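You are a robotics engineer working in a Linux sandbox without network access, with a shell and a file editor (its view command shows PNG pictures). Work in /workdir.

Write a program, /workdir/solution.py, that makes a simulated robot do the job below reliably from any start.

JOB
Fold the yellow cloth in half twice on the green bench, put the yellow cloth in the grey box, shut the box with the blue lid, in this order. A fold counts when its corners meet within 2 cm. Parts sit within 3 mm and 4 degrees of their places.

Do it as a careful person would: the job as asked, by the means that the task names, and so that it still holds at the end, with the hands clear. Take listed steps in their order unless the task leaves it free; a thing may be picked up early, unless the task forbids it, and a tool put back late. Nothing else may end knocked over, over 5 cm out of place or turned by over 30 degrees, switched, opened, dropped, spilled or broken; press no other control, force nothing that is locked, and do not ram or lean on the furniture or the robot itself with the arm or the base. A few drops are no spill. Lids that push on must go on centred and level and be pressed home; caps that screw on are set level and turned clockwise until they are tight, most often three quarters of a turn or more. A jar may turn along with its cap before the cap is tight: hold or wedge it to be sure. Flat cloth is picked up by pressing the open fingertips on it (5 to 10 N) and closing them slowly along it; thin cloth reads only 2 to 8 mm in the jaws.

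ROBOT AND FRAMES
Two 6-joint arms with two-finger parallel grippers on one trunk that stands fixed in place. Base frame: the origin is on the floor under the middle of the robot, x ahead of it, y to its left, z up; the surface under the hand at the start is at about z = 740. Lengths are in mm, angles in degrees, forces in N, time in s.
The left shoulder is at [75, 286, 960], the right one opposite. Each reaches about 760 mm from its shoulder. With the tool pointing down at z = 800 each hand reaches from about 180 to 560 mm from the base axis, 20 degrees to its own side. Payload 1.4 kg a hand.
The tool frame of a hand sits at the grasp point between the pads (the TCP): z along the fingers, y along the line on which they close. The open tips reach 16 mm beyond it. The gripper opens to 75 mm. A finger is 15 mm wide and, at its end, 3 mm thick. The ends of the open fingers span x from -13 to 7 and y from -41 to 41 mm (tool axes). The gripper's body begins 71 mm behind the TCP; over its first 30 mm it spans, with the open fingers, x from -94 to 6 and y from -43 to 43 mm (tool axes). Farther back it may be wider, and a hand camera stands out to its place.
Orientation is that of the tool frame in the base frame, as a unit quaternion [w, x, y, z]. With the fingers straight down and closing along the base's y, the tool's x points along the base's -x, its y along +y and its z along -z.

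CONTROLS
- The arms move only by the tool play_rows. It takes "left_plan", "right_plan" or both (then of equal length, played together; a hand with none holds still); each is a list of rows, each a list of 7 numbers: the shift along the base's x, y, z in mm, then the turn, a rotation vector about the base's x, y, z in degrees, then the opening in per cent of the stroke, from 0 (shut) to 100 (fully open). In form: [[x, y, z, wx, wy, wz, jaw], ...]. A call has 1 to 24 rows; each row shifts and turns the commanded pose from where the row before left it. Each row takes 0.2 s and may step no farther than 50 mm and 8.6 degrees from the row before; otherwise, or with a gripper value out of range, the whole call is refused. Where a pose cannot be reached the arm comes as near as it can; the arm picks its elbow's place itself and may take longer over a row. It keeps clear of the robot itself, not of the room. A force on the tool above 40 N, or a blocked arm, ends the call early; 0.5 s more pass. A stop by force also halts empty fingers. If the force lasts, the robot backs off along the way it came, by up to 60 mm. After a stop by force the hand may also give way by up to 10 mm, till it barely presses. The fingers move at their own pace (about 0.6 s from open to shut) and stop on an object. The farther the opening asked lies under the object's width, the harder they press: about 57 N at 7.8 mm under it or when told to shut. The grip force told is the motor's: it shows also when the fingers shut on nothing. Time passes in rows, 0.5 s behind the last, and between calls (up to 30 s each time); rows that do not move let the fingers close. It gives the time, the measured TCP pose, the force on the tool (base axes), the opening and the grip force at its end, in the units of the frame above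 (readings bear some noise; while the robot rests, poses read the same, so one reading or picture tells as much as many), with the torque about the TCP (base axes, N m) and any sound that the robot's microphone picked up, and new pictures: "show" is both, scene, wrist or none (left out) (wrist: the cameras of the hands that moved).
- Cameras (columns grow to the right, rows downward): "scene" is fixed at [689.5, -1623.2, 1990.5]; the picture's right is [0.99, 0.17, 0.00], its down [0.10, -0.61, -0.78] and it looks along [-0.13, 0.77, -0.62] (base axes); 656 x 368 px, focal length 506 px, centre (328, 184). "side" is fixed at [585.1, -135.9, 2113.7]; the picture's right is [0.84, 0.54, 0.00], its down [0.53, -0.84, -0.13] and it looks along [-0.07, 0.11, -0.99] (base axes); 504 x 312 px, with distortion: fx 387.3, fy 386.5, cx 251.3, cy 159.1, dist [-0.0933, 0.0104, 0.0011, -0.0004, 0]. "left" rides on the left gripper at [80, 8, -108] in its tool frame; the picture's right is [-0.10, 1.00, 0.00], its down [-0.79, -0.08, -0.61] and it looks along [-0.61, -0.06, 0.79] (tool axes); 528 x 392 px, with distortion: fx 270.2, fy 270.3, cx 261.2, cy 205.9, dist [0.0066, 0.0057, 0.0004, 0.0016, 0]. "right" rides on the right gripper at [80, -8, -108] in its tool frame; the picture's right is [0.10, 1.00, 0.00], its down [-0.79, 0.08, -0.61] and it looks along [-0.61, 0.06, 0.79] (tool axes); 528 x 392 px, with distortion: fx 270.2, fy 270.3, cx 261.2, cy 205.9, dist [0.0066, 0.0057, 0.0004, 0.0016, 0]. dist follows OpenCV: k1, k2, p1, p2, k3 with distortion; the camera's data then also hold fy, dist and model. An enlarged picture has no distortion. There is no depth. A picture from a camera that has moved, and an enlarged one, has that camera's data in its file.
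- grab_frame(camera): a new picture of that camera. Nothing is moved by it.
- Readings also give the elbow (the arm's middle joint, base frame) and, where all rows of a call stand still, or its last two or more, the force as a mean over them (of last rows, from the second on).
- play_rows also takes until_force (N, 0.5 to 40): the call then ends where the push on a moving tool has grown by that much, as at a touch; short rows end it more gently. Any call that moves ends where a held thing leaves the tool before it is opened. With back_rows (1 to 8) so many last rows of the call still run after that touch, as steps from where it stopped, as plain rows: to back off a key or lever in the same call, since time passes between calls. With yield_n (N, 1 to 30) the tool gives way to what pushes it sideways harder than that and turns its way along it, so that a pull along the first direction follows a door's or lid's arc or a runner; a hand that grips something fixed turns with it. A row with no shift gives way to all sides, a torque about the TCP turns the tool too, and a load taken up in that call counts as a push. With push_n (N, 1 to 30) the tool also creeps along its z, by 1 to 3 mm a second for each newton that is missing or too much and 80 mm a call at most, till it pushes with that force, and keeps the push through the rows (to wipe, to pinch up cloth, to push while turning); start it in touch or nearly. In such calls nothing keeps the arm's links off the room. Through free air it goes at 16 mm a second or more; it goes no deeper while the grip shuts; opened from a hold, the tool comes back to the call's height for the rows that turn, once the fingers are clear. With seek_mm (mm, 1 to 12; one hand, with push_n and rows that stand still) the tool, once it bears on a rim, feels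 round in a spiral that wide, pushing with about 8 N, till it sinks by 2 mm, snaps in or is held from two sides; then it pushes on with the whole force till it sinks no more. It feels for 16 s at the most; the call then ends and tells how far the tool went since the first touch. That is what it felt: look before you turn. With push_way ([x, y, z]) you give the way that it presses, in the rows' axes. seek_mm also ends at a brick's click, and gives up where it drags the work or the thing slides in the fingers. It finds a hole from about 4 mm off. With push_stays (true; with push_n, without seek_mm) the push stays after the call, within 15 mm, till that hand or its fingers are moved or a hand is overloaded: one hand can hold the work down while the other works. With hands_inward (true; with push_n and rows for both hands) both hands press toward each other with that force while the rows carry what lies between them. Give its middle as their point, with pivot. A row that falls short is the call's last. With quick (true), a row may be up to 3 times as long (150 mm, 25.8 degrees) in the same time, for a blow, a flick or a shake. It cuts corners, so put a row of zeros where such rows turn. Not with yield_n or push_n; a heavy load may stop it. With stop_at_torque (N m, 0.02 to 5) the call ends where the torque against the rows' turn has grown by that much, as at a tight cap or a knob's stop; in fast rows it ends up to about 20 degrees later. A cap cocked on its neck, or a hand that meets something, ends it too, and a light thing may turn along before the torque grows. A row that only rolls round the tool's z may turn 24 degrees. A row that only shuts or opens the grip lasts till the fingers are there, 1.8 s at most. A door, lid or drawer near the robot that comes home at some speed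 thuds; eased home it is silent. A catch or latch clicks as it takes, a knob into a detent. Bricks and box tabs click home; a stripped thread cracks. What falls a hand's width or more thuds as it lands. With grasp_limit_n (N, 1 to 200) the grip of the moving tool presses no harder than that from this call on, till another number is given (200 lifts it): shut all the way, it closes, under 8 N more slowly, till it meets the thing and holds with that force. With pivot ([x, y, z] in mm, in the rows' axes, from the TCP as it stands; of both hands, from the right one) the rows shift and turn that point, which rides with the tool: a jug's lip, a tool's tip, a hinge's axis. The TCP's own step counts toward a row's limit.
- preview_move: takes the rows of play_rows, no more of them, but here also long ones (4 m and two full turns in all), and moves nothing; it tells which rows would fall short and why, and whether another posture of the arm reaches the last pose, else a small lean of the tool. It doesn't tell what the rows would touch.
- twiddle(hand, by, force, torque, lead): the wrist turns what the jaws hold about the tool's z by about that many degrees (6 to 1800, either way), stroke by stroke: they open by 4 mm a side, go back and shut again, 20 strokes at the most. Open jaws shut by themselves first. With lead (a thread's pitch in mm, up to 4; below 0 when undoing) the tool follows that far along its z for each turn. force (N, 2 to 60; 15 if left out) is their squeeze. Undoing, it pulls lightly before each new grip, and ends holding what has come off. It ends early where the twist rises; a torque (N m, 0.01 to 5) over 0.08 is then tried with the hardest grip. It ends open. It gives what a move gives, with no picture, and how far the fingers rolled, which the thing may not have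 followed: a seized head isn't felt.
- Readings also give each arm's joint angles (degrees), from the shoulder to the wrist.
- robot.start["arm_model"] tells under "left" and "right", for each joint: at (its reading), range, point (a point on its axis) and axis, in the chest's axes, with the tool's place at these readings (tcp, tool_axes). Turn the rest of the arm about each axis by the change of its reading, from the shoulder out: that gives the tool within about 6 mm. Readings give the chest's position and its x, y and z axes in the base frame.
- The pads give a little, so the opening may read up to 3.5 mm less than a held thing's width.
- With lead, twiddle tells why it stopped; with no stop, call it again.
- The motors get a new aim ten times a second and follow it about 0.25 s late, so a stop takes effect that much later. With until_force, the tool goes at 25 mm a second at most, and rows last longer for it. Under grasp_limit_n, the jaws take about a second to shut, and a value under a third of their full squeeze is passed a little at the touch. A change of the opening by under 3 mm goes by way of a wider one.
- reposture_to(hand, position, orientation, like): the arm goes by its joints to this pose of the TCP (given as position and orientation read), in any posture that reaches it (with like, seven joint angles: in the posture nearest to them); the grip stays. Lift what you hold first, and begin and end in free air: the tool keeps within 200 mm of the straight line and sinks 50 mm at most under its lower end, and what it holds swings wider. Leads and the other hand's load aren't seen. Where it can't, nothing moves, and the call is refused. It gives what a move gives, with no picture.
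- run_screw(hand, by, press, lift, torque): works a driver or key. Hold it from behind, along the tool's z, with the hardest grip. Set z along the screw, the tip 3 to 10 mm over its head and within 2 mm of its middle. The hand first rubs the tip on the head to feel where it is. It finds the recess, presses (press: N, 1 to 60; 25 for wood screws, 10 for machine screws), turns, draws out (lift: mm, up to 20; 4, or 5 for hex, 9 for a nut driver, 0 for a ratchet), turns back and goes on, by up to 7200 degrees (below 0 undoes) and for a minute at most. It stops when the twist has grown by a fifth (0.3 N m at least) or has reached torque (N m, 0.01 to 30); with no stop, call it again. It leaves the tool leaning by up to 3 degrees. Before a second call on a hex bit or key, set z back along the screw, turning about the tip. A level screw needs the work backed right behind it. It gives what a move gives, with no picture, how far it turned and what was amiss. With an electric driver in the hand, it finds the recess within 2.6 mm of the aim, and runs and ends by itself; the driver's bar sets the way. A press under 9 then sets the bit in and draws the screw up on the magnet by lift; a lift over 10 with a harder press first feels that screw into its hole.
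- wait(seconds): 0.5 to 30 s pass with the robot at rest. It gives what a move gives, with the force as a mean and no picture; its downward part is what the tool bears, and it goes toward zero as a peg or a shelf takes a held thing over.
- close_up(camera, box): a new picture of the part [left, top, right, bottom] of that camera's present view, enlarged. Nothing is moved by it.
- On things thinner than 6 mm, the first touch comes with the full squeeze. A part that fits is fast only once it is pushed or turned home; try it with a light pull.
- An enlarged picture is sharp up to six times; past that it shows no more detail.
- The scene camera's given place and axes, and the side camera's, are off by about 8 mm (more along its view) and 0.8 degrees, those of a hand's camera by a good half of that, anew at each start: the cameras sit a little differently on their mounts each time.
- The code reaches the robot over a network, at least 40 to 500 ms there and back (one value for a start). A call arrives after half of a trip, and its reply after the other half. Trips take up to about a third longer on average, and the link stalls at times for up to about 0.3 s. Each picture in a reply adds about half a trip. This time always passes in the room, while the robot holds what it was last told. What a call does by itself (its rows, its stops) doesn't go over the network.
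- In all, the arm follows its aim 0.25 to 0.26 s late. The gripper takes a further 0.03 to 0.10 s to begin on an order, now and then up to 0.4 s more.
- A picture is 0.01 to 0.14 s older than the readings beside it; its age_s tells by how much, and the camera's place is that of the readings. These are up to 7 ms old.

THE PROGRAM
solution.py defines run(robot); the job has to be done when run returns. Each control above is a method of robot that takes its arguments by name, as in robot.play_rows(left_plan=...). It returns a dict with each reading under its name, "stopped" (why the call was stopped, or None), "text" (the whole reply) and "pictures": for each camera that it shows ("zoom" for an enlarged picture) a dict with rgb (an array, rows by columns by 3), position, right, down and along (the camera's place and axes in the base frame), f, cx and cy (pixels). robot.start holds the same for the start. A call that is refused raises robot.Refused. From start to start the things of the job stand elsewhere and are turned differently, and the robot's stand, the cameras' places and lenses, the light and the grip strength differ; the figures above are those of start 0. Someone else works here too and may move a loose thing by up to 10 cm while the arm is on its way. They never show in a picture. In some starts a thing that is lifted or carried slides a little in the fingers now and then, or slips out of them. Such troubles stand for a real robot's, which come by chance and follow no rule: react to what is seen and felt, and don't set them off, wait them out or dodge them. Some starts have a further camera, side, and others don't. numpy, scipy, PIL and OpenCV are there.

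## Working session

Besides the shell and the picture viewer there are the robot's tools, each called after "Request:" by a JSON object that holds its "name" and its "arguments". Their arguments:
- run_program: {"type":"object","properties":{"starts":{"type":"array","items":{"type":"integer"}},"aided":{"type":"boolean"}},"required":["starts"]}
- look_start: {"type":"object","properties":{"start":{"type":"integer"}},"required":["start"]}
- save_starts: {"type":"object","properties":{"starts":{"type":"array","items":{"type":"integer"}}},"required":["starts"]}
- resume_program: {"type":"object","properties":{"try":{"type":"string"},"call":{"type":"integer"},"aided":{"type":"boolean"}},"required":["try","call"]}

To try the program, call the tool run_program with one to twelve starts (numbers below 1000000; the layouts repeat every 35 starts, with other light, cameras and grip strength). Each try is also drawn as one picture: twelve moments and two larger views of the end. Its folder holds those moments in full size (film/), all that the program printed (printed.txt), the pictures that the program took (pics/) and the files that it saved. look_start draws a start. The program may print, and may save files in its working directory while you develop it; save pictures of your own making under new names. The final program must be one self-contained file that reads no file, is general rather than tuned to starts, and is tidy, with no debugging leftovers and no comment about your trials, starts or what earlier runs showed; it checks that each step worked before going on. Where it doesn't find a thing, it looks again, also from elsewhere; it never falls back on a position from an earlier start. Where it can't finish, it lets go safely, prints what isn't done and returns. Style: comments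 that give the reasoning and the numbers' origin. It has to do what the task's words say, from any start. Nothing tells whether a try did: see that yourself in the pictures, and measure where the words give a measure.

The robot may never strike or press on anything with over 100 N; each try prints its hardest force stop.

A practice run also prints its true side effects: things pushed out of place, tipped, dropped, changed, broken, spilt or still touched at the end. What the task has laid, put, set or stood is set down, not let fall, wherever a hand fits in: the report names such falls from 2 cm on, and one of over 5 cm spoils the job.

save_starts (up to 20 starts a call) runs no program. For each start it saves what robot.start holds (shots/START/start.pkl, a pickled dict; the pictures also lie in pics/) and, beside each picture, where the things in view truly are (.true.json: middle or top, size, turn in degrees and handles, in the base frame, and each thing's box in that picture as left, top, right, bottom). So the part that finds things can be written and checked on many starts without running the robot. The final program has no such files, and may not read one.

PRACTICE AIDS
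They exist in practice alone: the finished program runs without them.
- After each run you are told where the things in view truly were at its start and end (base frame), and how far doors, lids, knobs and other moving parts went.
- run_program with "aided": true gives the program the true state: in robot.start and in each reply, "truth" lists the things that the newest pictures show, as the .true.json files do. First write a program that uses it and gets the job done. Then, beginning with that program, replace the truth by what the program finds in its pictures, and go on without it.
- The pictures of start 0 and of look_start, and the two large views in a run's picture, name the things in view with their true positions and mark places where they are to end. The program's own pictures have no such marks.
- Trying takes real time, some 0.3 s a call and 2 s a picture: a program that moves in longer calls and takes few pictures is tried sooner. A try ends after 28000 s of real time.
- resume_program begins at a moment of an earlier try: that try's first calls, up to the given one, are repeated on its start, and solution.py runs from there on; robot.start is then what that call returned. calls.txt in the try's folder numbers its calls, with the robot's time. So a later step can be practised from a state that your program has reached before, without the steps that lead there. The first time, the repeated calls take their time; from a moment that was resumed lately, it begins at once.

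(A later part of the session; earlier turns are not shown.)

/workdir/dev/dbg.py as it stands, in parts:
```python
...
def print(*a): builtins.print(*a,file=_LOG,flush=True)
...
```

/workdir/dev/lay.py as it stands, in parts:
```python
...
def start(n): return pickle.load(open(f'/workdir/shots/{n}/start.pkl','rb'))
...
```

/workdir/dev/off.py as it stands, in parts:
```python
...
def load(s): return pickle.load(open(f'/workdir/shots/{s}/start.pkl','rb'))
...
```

```bash
cd /workdir && sed -n 285,390p src/a_base.py; cat dev/wrap.py; ls runs | tail -12; ls runs/055_*20*/ runs/055_*20*/film; cat runs/055_*20*/log.txt | cut -c1-200
```

```text
def finger_apexes(view):
    """Pixels of the two finger ends, each only where cloth lies behind it."""
    arm, found = view.arm, {}
    shade = view.yellowness()
    for sign in (1, -1):
        local = (APEX * [1, sign, 1] - arm.mount[0]) @ arm.mount[1]
        u, v = np.round(view.matrix @ local / local[2])[:2].astype(int)
        left, top = u - 40, v - 35
        patch, cloth = shade[top:v + 35, left:u + 40], view.yellow[top:v + 35, left:u + 40]
        if cloth.mean() < 0.3:
            continue
        bright, dark = np.median(patch[cloth]), np.percentile(patch, 2)
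        fine = cv2.resize(patch, None, fx=4, fy=4, interpolation=cv2.INTER_LINEAR)
        labels, _ = ndimage.label(fine < (bright + dark) / 2)
        lowest = labels[-1][labels[-1] > 0]
        if len(lowest) == 0:
            continue
        rows, columns = np.nonzero(labels == np.bincount(lowest).argmax())
        end = rows < rows.min() + 8
        apex = np.array([left + (columns[end].mean() + 0.5) / 4 - 0.5, top + rows.min() / 4 - 0.5])
        around = np.linspace(np.pi, 2 * np.pi, 9)
        if rows.min() > 8 and np.ptp(columns[end]) < 40 and view.at(
                view.yellow, apex + 6 * np.c_[np.cos(around), np.sin(around)]).all():
            found[sign] = apex
    return found


def outline_miss(points, corners, bows):
    nearest, miss, normals = np.full(len(points), 1e9), np.zeros(len(points)), np.zeros((len(points), 2))
    for k in range(4):
        edge = corners[(k + 1) % 4] - corners[k]
        length = np.linalg.norm(edge)
        normal = np.array([edge[1], -edge[0]]) / length
        along = (points - corners[k]) @ edge / length ** 2
        within = np.clip(along, 0, 1)
        off = (points - corners[k]) @ normal - np.sin(np.pi * np.outer(within, 1 + np.arange(EDGE_TERMS))) @ bows[k]
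        distance = np.hypot(off, (along - within) * length)
        closer = distance < nearest
        nearest[closer], miss[closer], normals[closer] = distance[closer], np.copysign(distance, off)[closer], normal
    return miss, normals


def find_cloth(views, bench):
    """Rough corners, anticlockwise, from a vote of all views on a grid over the bench."""
    votes = 0
    for view in views:
        pixels = view.pixels(GRID + UP * bench)
        votes = votes + view.at(view.yellow, pixels).astype(int) - view.at(view.green, pixels)
    labels, count = ndimage.label(ndimage.binary_opening(votes.reshape(GRID.shape[:2]) > 0, iterations=2))
    if count == 0:
        return None
    cells = GRID[labels == 1 + np.bincount(labels.ravel())[1:].argmax()][:, :2]
    corners = cv2.boxPoints(cv2.minAreaRect(cells.astype(np.float32))).astype(float)
    corners = corners[np.argsort([bearing(c) for c in corners - corners.mean(axis=0)])]
    return np.c_[corners, np.full(4, bench)]


class Sheet:
    """The outline of the cloth as it lies: four corners, anticlockwise, and four wavy edges."""

    def __init__(self, corners, bows):
        self.corners, self.bows = corners, bows
        self.middle = corners.mean(axis=0)
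        self.edges = np.roll(corners, -1, axis=0) - corners
        self.lengths = np.linalg.norm(self.edges, axis=1)
        self.normals = np.cross(self.edges, UP) / self.lengths[:, None]

    def facing(self, way):
        return int(np.argmax(self.normals @ way))

    def on_edge(self, k, share=0.5):
        bow = self.bows[k] @ np.sin(np.pi * share * (1 + np.arange(EDGE_TERMS)))
        return self.corners[k] + share * self.edges[k] + bow * self.normals[k]


def trace_sheet(views, bench, thickness, guess=None):
    corners = find_cloth(views, bench) if guess is None else guess
    if corners is None:
        return None
    points, weights = [], []
    for view in views:
        seen = view.on_level(view.cloth_border(4), bench + 2)
        sight = seen - view.place
        normals = outline_miss(seen[:, :2], corners[:, :2], np.zeros((4, EDGE_TERMS)))[1]
        slope = (sight[:, :2] * normals).sum(axis=1) / -sight[:, 2]
        hidden = thickness * np.maximum(slope, 0)
        points.append(seen[:, :2] - normals * hidden[:, None] / 2)
        weights.append(1 / np.hypot(np.linalg.norm(sight, axis=1) / 250 * np.hypot(1, slope), hidden / 2))
    points, weights = np.vstack(points), np.concatenate(weights)
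    near = np.abs(outline_miss(points, corners[:, :2], np.zeros((4, EDGE_TERMS)))[0]) < 45
    points, weights = points[near], weights[near]

    def miss(x):
        return outline_miss(points, x[:8].reshape(4, 2), x[8:].reshape(4, -1))[0] * weights

    x = fit([(miss, np.arange(8 + 4 * EDGE_TERMS))], np.r_[corners[:, :2].ravel(), np.zeros(4 * EDGE_TERMS)],
            np.r_[np.full(8, 10.0), np.tile(4.0 / (1 + np.arange(EDGE_TERMS)), 4)], [20, 10, 6, 4, 3, 3])
    sheet = Sheet(np.c_[x[:8].reshape(4, 2), np.full(4, bench)], x[8:].reshape(4, -1))
    sheet.points = points
    return sheet


def calibrate(arms, views, corners, bench, bench_sigma=3.0):
    shape = 9 + 4 * EDGE_TERMS
    mean = [np.r_[corners[:, :2].ravel(), bench, np.zeros(4 * EDGE_TERMS)]]

_run=run
def run(robot):
    import traceback
    try: _run(robot)
    except Exception as e: note('TROUBLE crash',repr(e),[f'{f.name}:{f.lineno}' for f in traceback.extract_tb(e.__traceback__)][1:])
054_start13
054_start15
054_start2
054_start20
054_start24
055_start12
055_start13
055_start15
055_start19
055_start2
055_start20
055_start24
runs/055_start20/:
calls.txt
ev.png
film
film.png
log.txt
pics
printed.txt
s1_42.ck
s2_76.ck
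s3_109.ck
solution.py
z01_inspect_l.png
z02_inspect_r.png
z03_inspect_l.png
z04_inspect_r.png
z05_locate.png
z06_hang.png

runs/055_start20/film:
00_0s.png
01_6s.png
02_33s.png
03_46s.png
04_67s.png
05_78s.png
06_100s.png
07_117s.png
08_142s.png
09_159s.png
10_190s.png
11_212s.png
cameras ['scene', 'side']
VAR {'blift': 0, 'depth': 38, 'gtilt': 8}
  [moved] 1 0 yellow cloth [449.0, 33.0, 741.0] 
  [moved] 1 0 blue lid [538.0, 372.0, 758.0] 163.0
  [moved] 1 0 grey box [400.0, -320.0, 762.0] -90.0
calibrate 740.24 [0.15, 0.12, 0.16, 0.12, 0.14, 0.15, 0.19, 0.12, 0.15, 0.13] 0.76 9
spot box 0.54 (array([ 400. , -312. ,  785.2]), 0.0)
spot lid 0.81 (array([540. , 372. , 749.2]), -18.0)
strip site 7.5 [410.   10.  740.2] -45
settled l 39.0 [449.9 173.1 747.5] err [-0.8 -0.  -0.7] [-0.1  0.2  0.2] F [-0.3 -0.9  0.6] w 38.0
settled r 39.0 [ 436.4 -108.   749.1] err [ 0.  -0.8  0.8] [ 0.1 -0.1 -0.1] F [ 0.5 -0.7  0.7] w 38.0
extent [[127.0, 132.0], [130.0, 130.0]] [1.9, 2.5]
  [moved] 33 51.2 yellow cloth [443.0, 34.0, 817.0] 
carry l 51.2 [449.3 176.5 882.7] err [-1.6 -0.6 -5.2] [ 0.   0.5 -0.2] F [ 3.3 -1.5 -0.7] w 1.9
carry r 51.2 [ 434.8 -109.9  882.1] err [-1.3  1.3 -5.8] [0.1 0.4 0.1] F [-1.1 -0.2 -1.8] w 2.5
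  [moved] 34 55.2 yellow cloth [329.0, 90.0, 820.0] 
carry l 55.2 [426.8 193.4 885. ] err [-3.4 -0.5 -2.9] [-0.4  0.8  6.3] F [ 1.2 -1.1  0. ] w 1.9
carry r 55.2 [228.1  -7.9 888.7] err [2.  2.3 0.8] [-11.8   7.7   6.3] F [ 0.4  0.9 -0.4] w 2.5
  [moved] 35 60.7 yellow cloth [407.0, 17.0, 744.0] 
carry l 61.7 [550.3  71.4 755.5] err [-1.9 -0.5 -0.7] [ -6.8 -13.2   0.5] F [ 3.6 -1.9  0.7] w 1.9
carry r 61.7 [ 351.2 -130.4  756.5] err [3.1 1.8 0.2] [ 0.5 -0.9  0.2] F [-0.4  0.  -0.7] w 2.5
spot box 0.15 (array([ 256. , -440. ,  785.2]), 0.0)
spot lid 0.37 (array([536. , 368. , 749.2]), -18.0)
inspect [[256.0, -38.0], [356.0, -144.0], [570.0, 69.0], [469.0, 181.0]] [146.  302.6 151.4 305.9]
CHECKPOINT s1 call 42
settled l 78.0 [351.7  73.6 765.8] err [-0.5  0.5 -0.4] [-0.1 -0.3 -0. ] F [0.5 0.1 0.3] w 38.0
settled r 78.0 [466.5 -40.  766. ] err [-0.6  0.4 -0.2] [-0.1  0.2  0.2] F [-1.2 -1.6  0.1] w 37.9
edge again left 3.24
edge again right 3.02
settled l 83.5 [362.3  63.4 749.7] err [ 0.7 -0.4 -0.5] [-0.  -0.  -0.1] F [ 0.3 -0.6  0.9] w 38.0
extents [[139.0, 133.0], [131.0, None]] 4.8 2.5
settled l 101.0 [374.5  52.  750.1] err [ 0.   0.8 -0.2] [-0.1 -0.1  0. ] F [0.3 0.  0.8] w 43.8
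regrip [[125.0, 123.0], [131.0, 145.0]] 4.1 1.9
  [moved] 63 113.5 yellow cloth [409.0, 13.0, 826.0] 
carry l 113.5 [374.2  48.  885.3] err [-0.3 -3.2  0.4] [-1.  -0.3 -0.7] F [-1.9  0.5 -0.6] w 4.1
carry r 113.5 [462.3 -31.5 878. ] err [ 5.1 -0.9 -6.9] [ 2.7 -3.8 -0.7] F [ 6.2  1.5 -0.3] w 1.9
  [moved] 64 117.3 yellow cloth [611.0, -8.0, 834.0] 
carry l 117.3 [604.6  42.5 890.9] err [-1.2  0.5  6. ] [-0.7  0.1  0.2] F [-4.   1.7 -0.4] w 4.1
carry r 117.3 [603.3 -76.7 882.9] err [-2.5 -2.4 -2. ] [-0.6  0.5  0.2] F [6.3 2.2 0.1] w 1.9
lay gap 17.83 [[0, 0], [0, 0], [0, 0], [0, 0]]
  [moved] 65 122.4 yellow cloth [506.0, 2.0, 755.0] 
carry l 122.4 [459.7  55.3 775.4] err [ 1.5 -6.7  6.1] [-1.8 -0.1 -0.9] F [0.2 1.  1.7] w 4.1
carry r 122.4 [456.7 -62.5 772.9] err [-1.5 -8.2 -6.3] [-1.4  1.2 -0.7] F [ 2.7 -0.5 -1.3] w 1.9
  [moved] 66 125.5 yellow cloth [430.0, 8.0, 748.0] 
carry l 125.5 [376.4  60.5 756. ] err [ 3.3 -1.5 -0.2] [-0.8  0.1 -0.3] F [ 1.8  0.5 -2.4] w 4.1
carry r 125.5 [375.3 -56.7 752.9] err [ 2.1 -2.4 -3.4] [-0.3  0.3 -0.3] F [ 1.7 -0.5  0.4] w 1.9
spot box 0.17 (array([ 256. , -288. ,  785.2]), 0.0)
spot lid 0.42 (array([540. , 368. , 749.2]), -18.0)
inspect [[369.0, -66.0], [508.0, -63.0], [499.0, 97.0], [349.0, 69.0]] [139.9 159.7 152.4 135.6]
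CHECKPOINT s2 call 76
spot box 0.58 (array([ 400. , -320. ,  785.2]), 0.0)
trace box [ 398.  -322.   784.4] [-0.1  0.1 -0.4] [41 62 22 60] 186 0.13
settled r 160.5 [474.5  66.3 773.7] err [-0.8 -0.3 -1.5] [-0.1  0.2  0.1] F [ 5.9  5.  -1.5] w 75.1
corner 52.04 [ 5.4 12.2  0. ] 10.0
settled r 165.9 [480.6  79.2 749.2] err [0.  0.4 0. ] [-0.   0.2  0. ] F [-2.2 -1.9  0.2] w 75.1
gather 4.5
  [moved] 97 184.7 yellow cloth [416.0, -10.0, 923.0] 
carry r 184.7 [435.7  20.7 983. ] err [ 0.2 -0.1 -2.2] [-0.   0.  -0.3] F [-2.7 -1.6 -2. ] w 4.5
  [moved] 98 190.3 yellow cloth [296.0, -403.0, 925.0] 
  [moved] 99 191.6 yellow cloth [285.0, -440.0, 923.0] 
carry r 191.6 [ 302.8 -413.6  983.4] err [-1.   1.3 -1.9] [-0.1 -0.   0.2] F [-0.1  1.5 -0.3] w 4.4
  [moved] 101 197.5 yellow cloth [360.0, -374.0, 795.0] 
  [moved] 102 200.0 yellow cloth [394.0, -344.0, 759.0] 
carry r 200.0 [ 447.6 -271.8  749.7] err [-3.9 -2.7 -1.6] [-0.4  0.5  0.1] F [-1.4 -0.3  1.3] w 4.4
end gap -33.92
CHECKPOINT s3 call 109
```

View /workdir/dev/m.png

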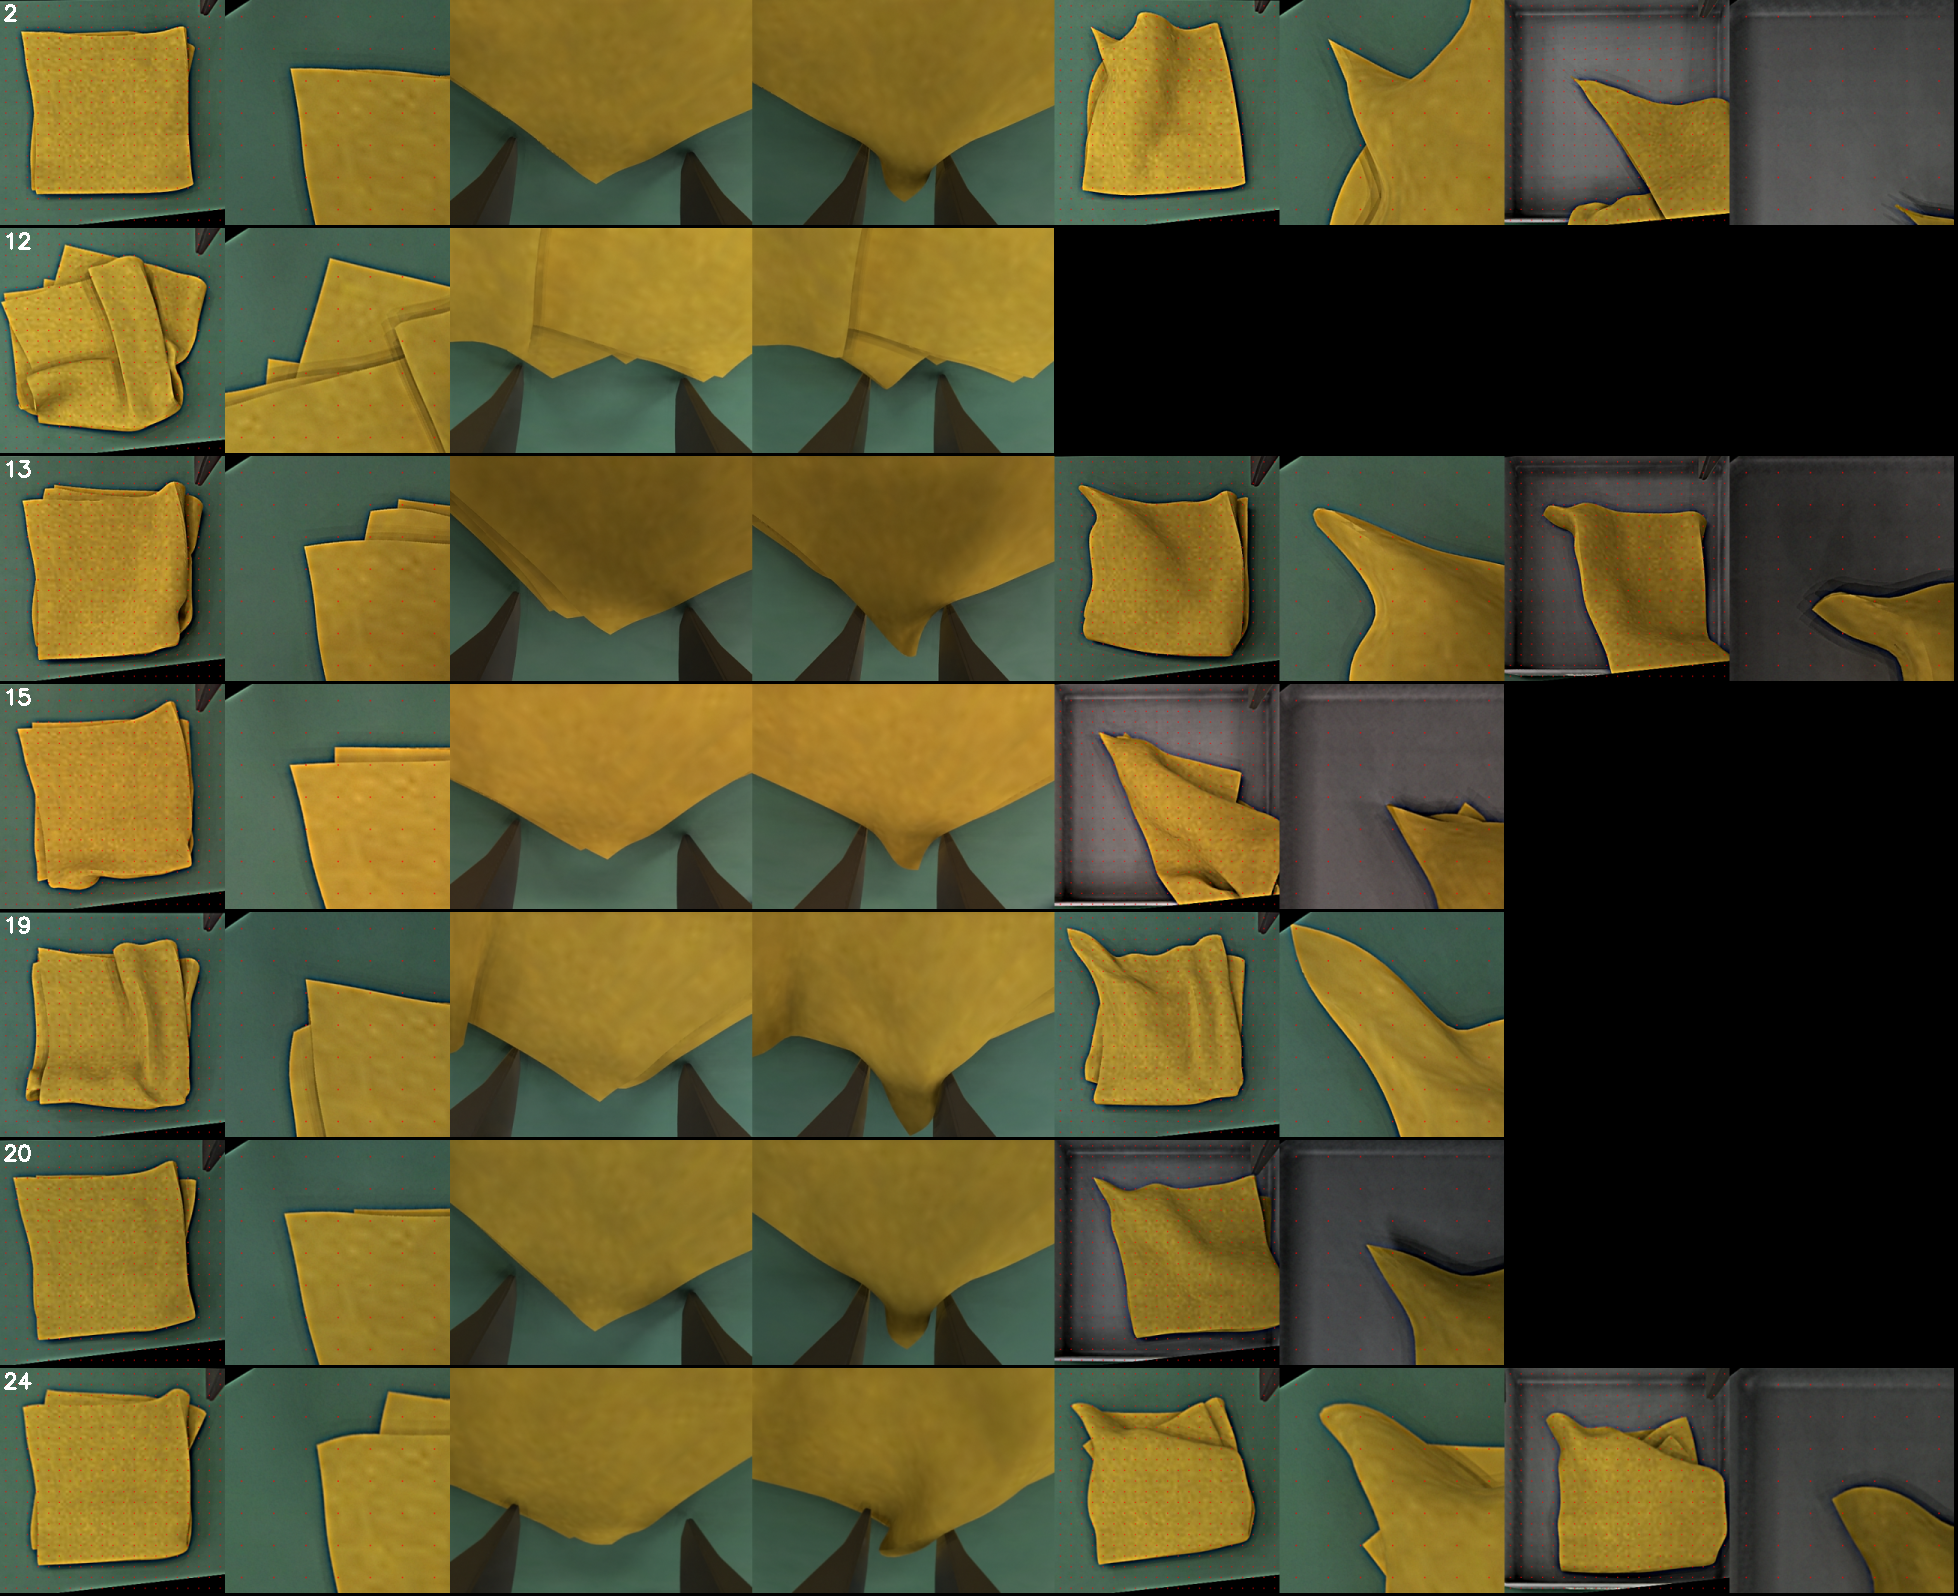

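```bash
cd /workdir && for d in $(ls -dv runs/05[0-5]_*); do echo "$d $(grep -E '^(VAR|extents|regrip|edge again)' $d/log.txt | tr '\n' ' ' | sed 's/edge again//g; s/VAR {[^}]*}//' | cut -c1-200)"; done; python3 - <<'E'
import pickle
d=pickle.load(open('/workdir/shots/0/start.pkl','rb'))
print(d['arm_model']['right']['range'])
E
```

```text
runs/050_start2   left 0.84  right 2.98 extents [[135.0, 131.0], [134.0, None]] 2.4 5.1 regrip [[125.0, 124.0], [135.0, 143.0]] 3.9 1.7 
runs/050_start7   left 1.87  right 2.84 extents [[141.0, 137.0], [132.0, None]] 5.4 1.6 regrip [[141.0, 134.0], [130.0, 145.0]] 3.1 1.6 
runs/050_start12   left 1.38  right 3.35 extents [[135.0, 131.0], [130.0, 148.0]] 2.7 2.1 regrip [[124.0, 121.0], [128.0, 135.0]] 4.7 1.6 
runs/050_start15   left 2.31  right 3.41 extents [[133.0, 134.0], [130.0, 136.0]] 2.8 1.7 regrip [[136.0, 122.0], [134.0, None]] 3.5 1.7 
runs/050_start16   left 0.61  right 1.76 extents [[155.0, 138.0], [137.0, 146.0]] 0.0 2.0 regrip [[152.0, 140.0], [139.0, 140.0]] 0.0 2.0 
runs/050_start28   left -0.04  right 2.34 extents [[132.0, 130.0], [128.0, 130.0]] 5.8 2.3 regrip [[131.0, 121.0], [127.0, 131.0]] 3.7 1.8 
runs/051_start2   left -0.36  right 5.5 extents [[134.0, 132.0], [136.0, None]] 2.0 5.4 regrip [[133.0, 125.0], [134.0, 148.0]] 4.1 2.1 
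runs/051_start7   left 0.05  right 4.69 extents [[133.0, 133.0], [130.0, 138.0]] 2.5 1.8 regrip [[140.0, 125.0], [129.0, None]] 2.7 1.8 
runs/051_start12   left 1.95  right 4.69 extents [[135.0, 133.0], [131.0, 150.0]] 3.6 2.3 regrip [[127.0, 123.0], [127.0, 133.0]] 4.3 2.1 
runs/051_start13   left 2.9  right 3.02 extents [[138.0, 133.0], [132.0, None]] 3.8 2.7 regrip [[128.0, 122.0], [136.0, 128.0]] 4.8 1.9 
runs/051_start15   left 0.77  right 5.75 extents [[138.0, 129.0], [134.0, 130.0]] 3.4 1.8 regrip [[138.0, 128.0], [136.0, 134.0]] 3.2 1.7 
runs/051_start28   left 1.32  right 3.74 extents [[133.0, 130.0], [129.0, None]] 2.9 1.8 regrip [[135.0, 127.0], [132.0, 134.0]] 3.3 1.8 
runs/052_start2   left 3.18  right 2.65 extents [[135.0, 131.0], [135.0, 128.0]] 2.9 2.0 regrip [[134.0, 128.0], [136.0, None]] 3.3 2.0 
runs/052_start7   left 2.58  right 2.54 extents [[139.0, 134.0], [131.0, 138.0]] 2.0 1.9 regrip [[126.0, 124.0], [131.0, 158.0]] 3.7 1.9 
runs/052_start12   left 1.73  right 1.45 extents [[138.0, 132.0], [133.0, 135.0]] 3.3 2.7 regrip [[136.0, 122.0], [133.0, 151.0]] 3.1 2.6 
runs/052_start13   left 3.26  right 0.55 extents [[140.0, 133.0], [132.0, 137.0]] 5.5 1.7 regrip [[125.0, 123.0], [132.0, 148.0]] 4.9 1.7 
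runs/052_start15   left 2.99  right 5.09 extents [[134.0, 133.0], [132.0, 143.0]] 2.1 2.1 regrip [[124.0, 123.0], [134.0, 140.0]] 3.7 1.5 
runs/052_start19   left 0.81  right 4.18 extents [[133.0, None], [133.0, 147.0]] 1.6 2.6 regrip [[135.0, 144.0], [136.0, 150.0]] 5.6 1.9 
runs/052_start20   left 4.64  right 2.24 extents [[136.0, 132.0], [131.0, 129.0]] 2.3 2.1 regrip [[126.0, 121.0], [134.0, 131.0]] 3.6 2.1 
runs/052_start24   left 3.26  right -0.02 extents [[136.0, 135.0], [131.0, 137.0]] 2.6 1.9 regrip [[142.0, 136.0], [136.0, 136.0]] 2.2 1.9 
runs/053_start2   left 0.05  right 3.27 extents [[132.0, 132.0], [133.0, 132.0]] 2.3 1.8 regrip [[124.0, 120.0], [144.0, 131.0]] 3.7 1.8 
runs/053_start7   left 1.34  right 3.4 extents [[150.0, 146.0], [136.0, 136.0]] 0.0 1.8 regrip [[149.0, 138.0], [136.0, 134.0]] 2.2 1.5 
runs/053_start12   left 2.7  right 3.71 extents [[139.0, 133.0], [133.0, 142.0]] 4.4 6.0 regrip [[139.0, 128.0], [133.0, 136.0]] 3.5 1.7 
runs/053_start13   left 2.97  right 1.09 extents [[135.0, 130.0], [132.0, 144.0]] 2.1 2.7 regrip [[123.0, 122.0], [125.0, 138.0]] 3.5 1.7 
runs/053_start15   left 0.34  right 2.96 extents [[135.0, 132.0], [130.0, 148.0]] 3.0 2.3 regrip [[124.0, 123.0], [132.0, 143.0]] 4.3 1.7 
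runs/053_start19   left 1.11  right 2.77 extents [[133.0, 131.0], [133.0, None]] 4.2 6.4 regrip [[135.0, 124.0], [132.0, 155.0]] 3.5 5.8 
runs/053_start20   left 0.88  right 2.01 extents [[136.0, 134.0], [133.0, None]] 5.2 6.9 regrip [[138.0, 128.0], [135.0, None]] 3.2 1.9 
runs/053_start24   left 0.76  right -0.54 extents [[137.0, 133.0], [132.0, 136.0]] 2.7 1.9 regrip [[138.0, 124.0], [133.0, 134.0]] 5.6 1.9 
runs/054_start2 VAR [(18, 24, 5, 0), (28, 19, 5, 0)] 
runs/054_start12 VAR [(28, 19, 5, 0), (18, 24, 8, 0)] 
runs/054_start13 VAR [(18, 24, 5, 10), (28, 19, 5, 10)] 
runs/054_start15 VAR [(28, 19, 8, 10), (18, 24, 8, 20)] 
runs/054_start20 VAR [(18, 24, 8, -6), (28, 19, 8, -6)] 
runs/054_start24 VAR [(28, 19, 3, -6), (12, 24, 8, 5)] 
runs/055_start2   left 1.08  right 4.8 extents [[137.0, 132.0], [134.0, None]] 2.4 2.4 regrip [[126.0, 122.0], [138.0, 146.0]] 3.6 1.8 
runs/055_start12   left 2.32  right -0.82 extents [[140.0, 141.0], [135.0, 140.0]] 1.6 1.5 regrip [[146.0, 123.0], [136.0, 141.0]] 4.5 1.5 
runs/055_start13   left 3.21  right 3.08 extents [[136.0, 134.0], [132.0, 138.0]] 2.2 1.8 regrip [[137.0, 122.0], [133.0, 149.0]] 3.6 1.8 
runs/055_start15   left 1.28  right 2.46 extents [[132.0, 134.0], [132.0, 145.0]] 2.6 1.9 regrip [[124.0, 123.0], [137.0, 149.0]] 2.9 1.9 
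runs/055_start19   left 0.76  right 3.08 extents [[143.0, None], [135.0, None]] 1.7 6.2 regrip [[142.0, 122.0], [135.0, 142.0]] 2.3 2.0 
runs/055_start20   left 3.24  right 3.02 extents [[139.0, 133.0], [131.0, None]] 4.8 2.5 regrip [[125.0, 123.0], [131.0, 145.0]] 4.1 1.9 
runs/055_start24   left 1.03  right -0.08 extents [[137.0, 135.0], [131.0, 135.0]] 5.4 1.7 regrip [[136.0, 127.0], [133.0, 147.0]] 3.2 1.7 
[[-148.0, 173.0], [-88.0, 118.0], [0.0, 0.0], [2.0, 175.0], [-88.0, 88.0], [2.0, 178.0], [-118.0, 118.0]]
```

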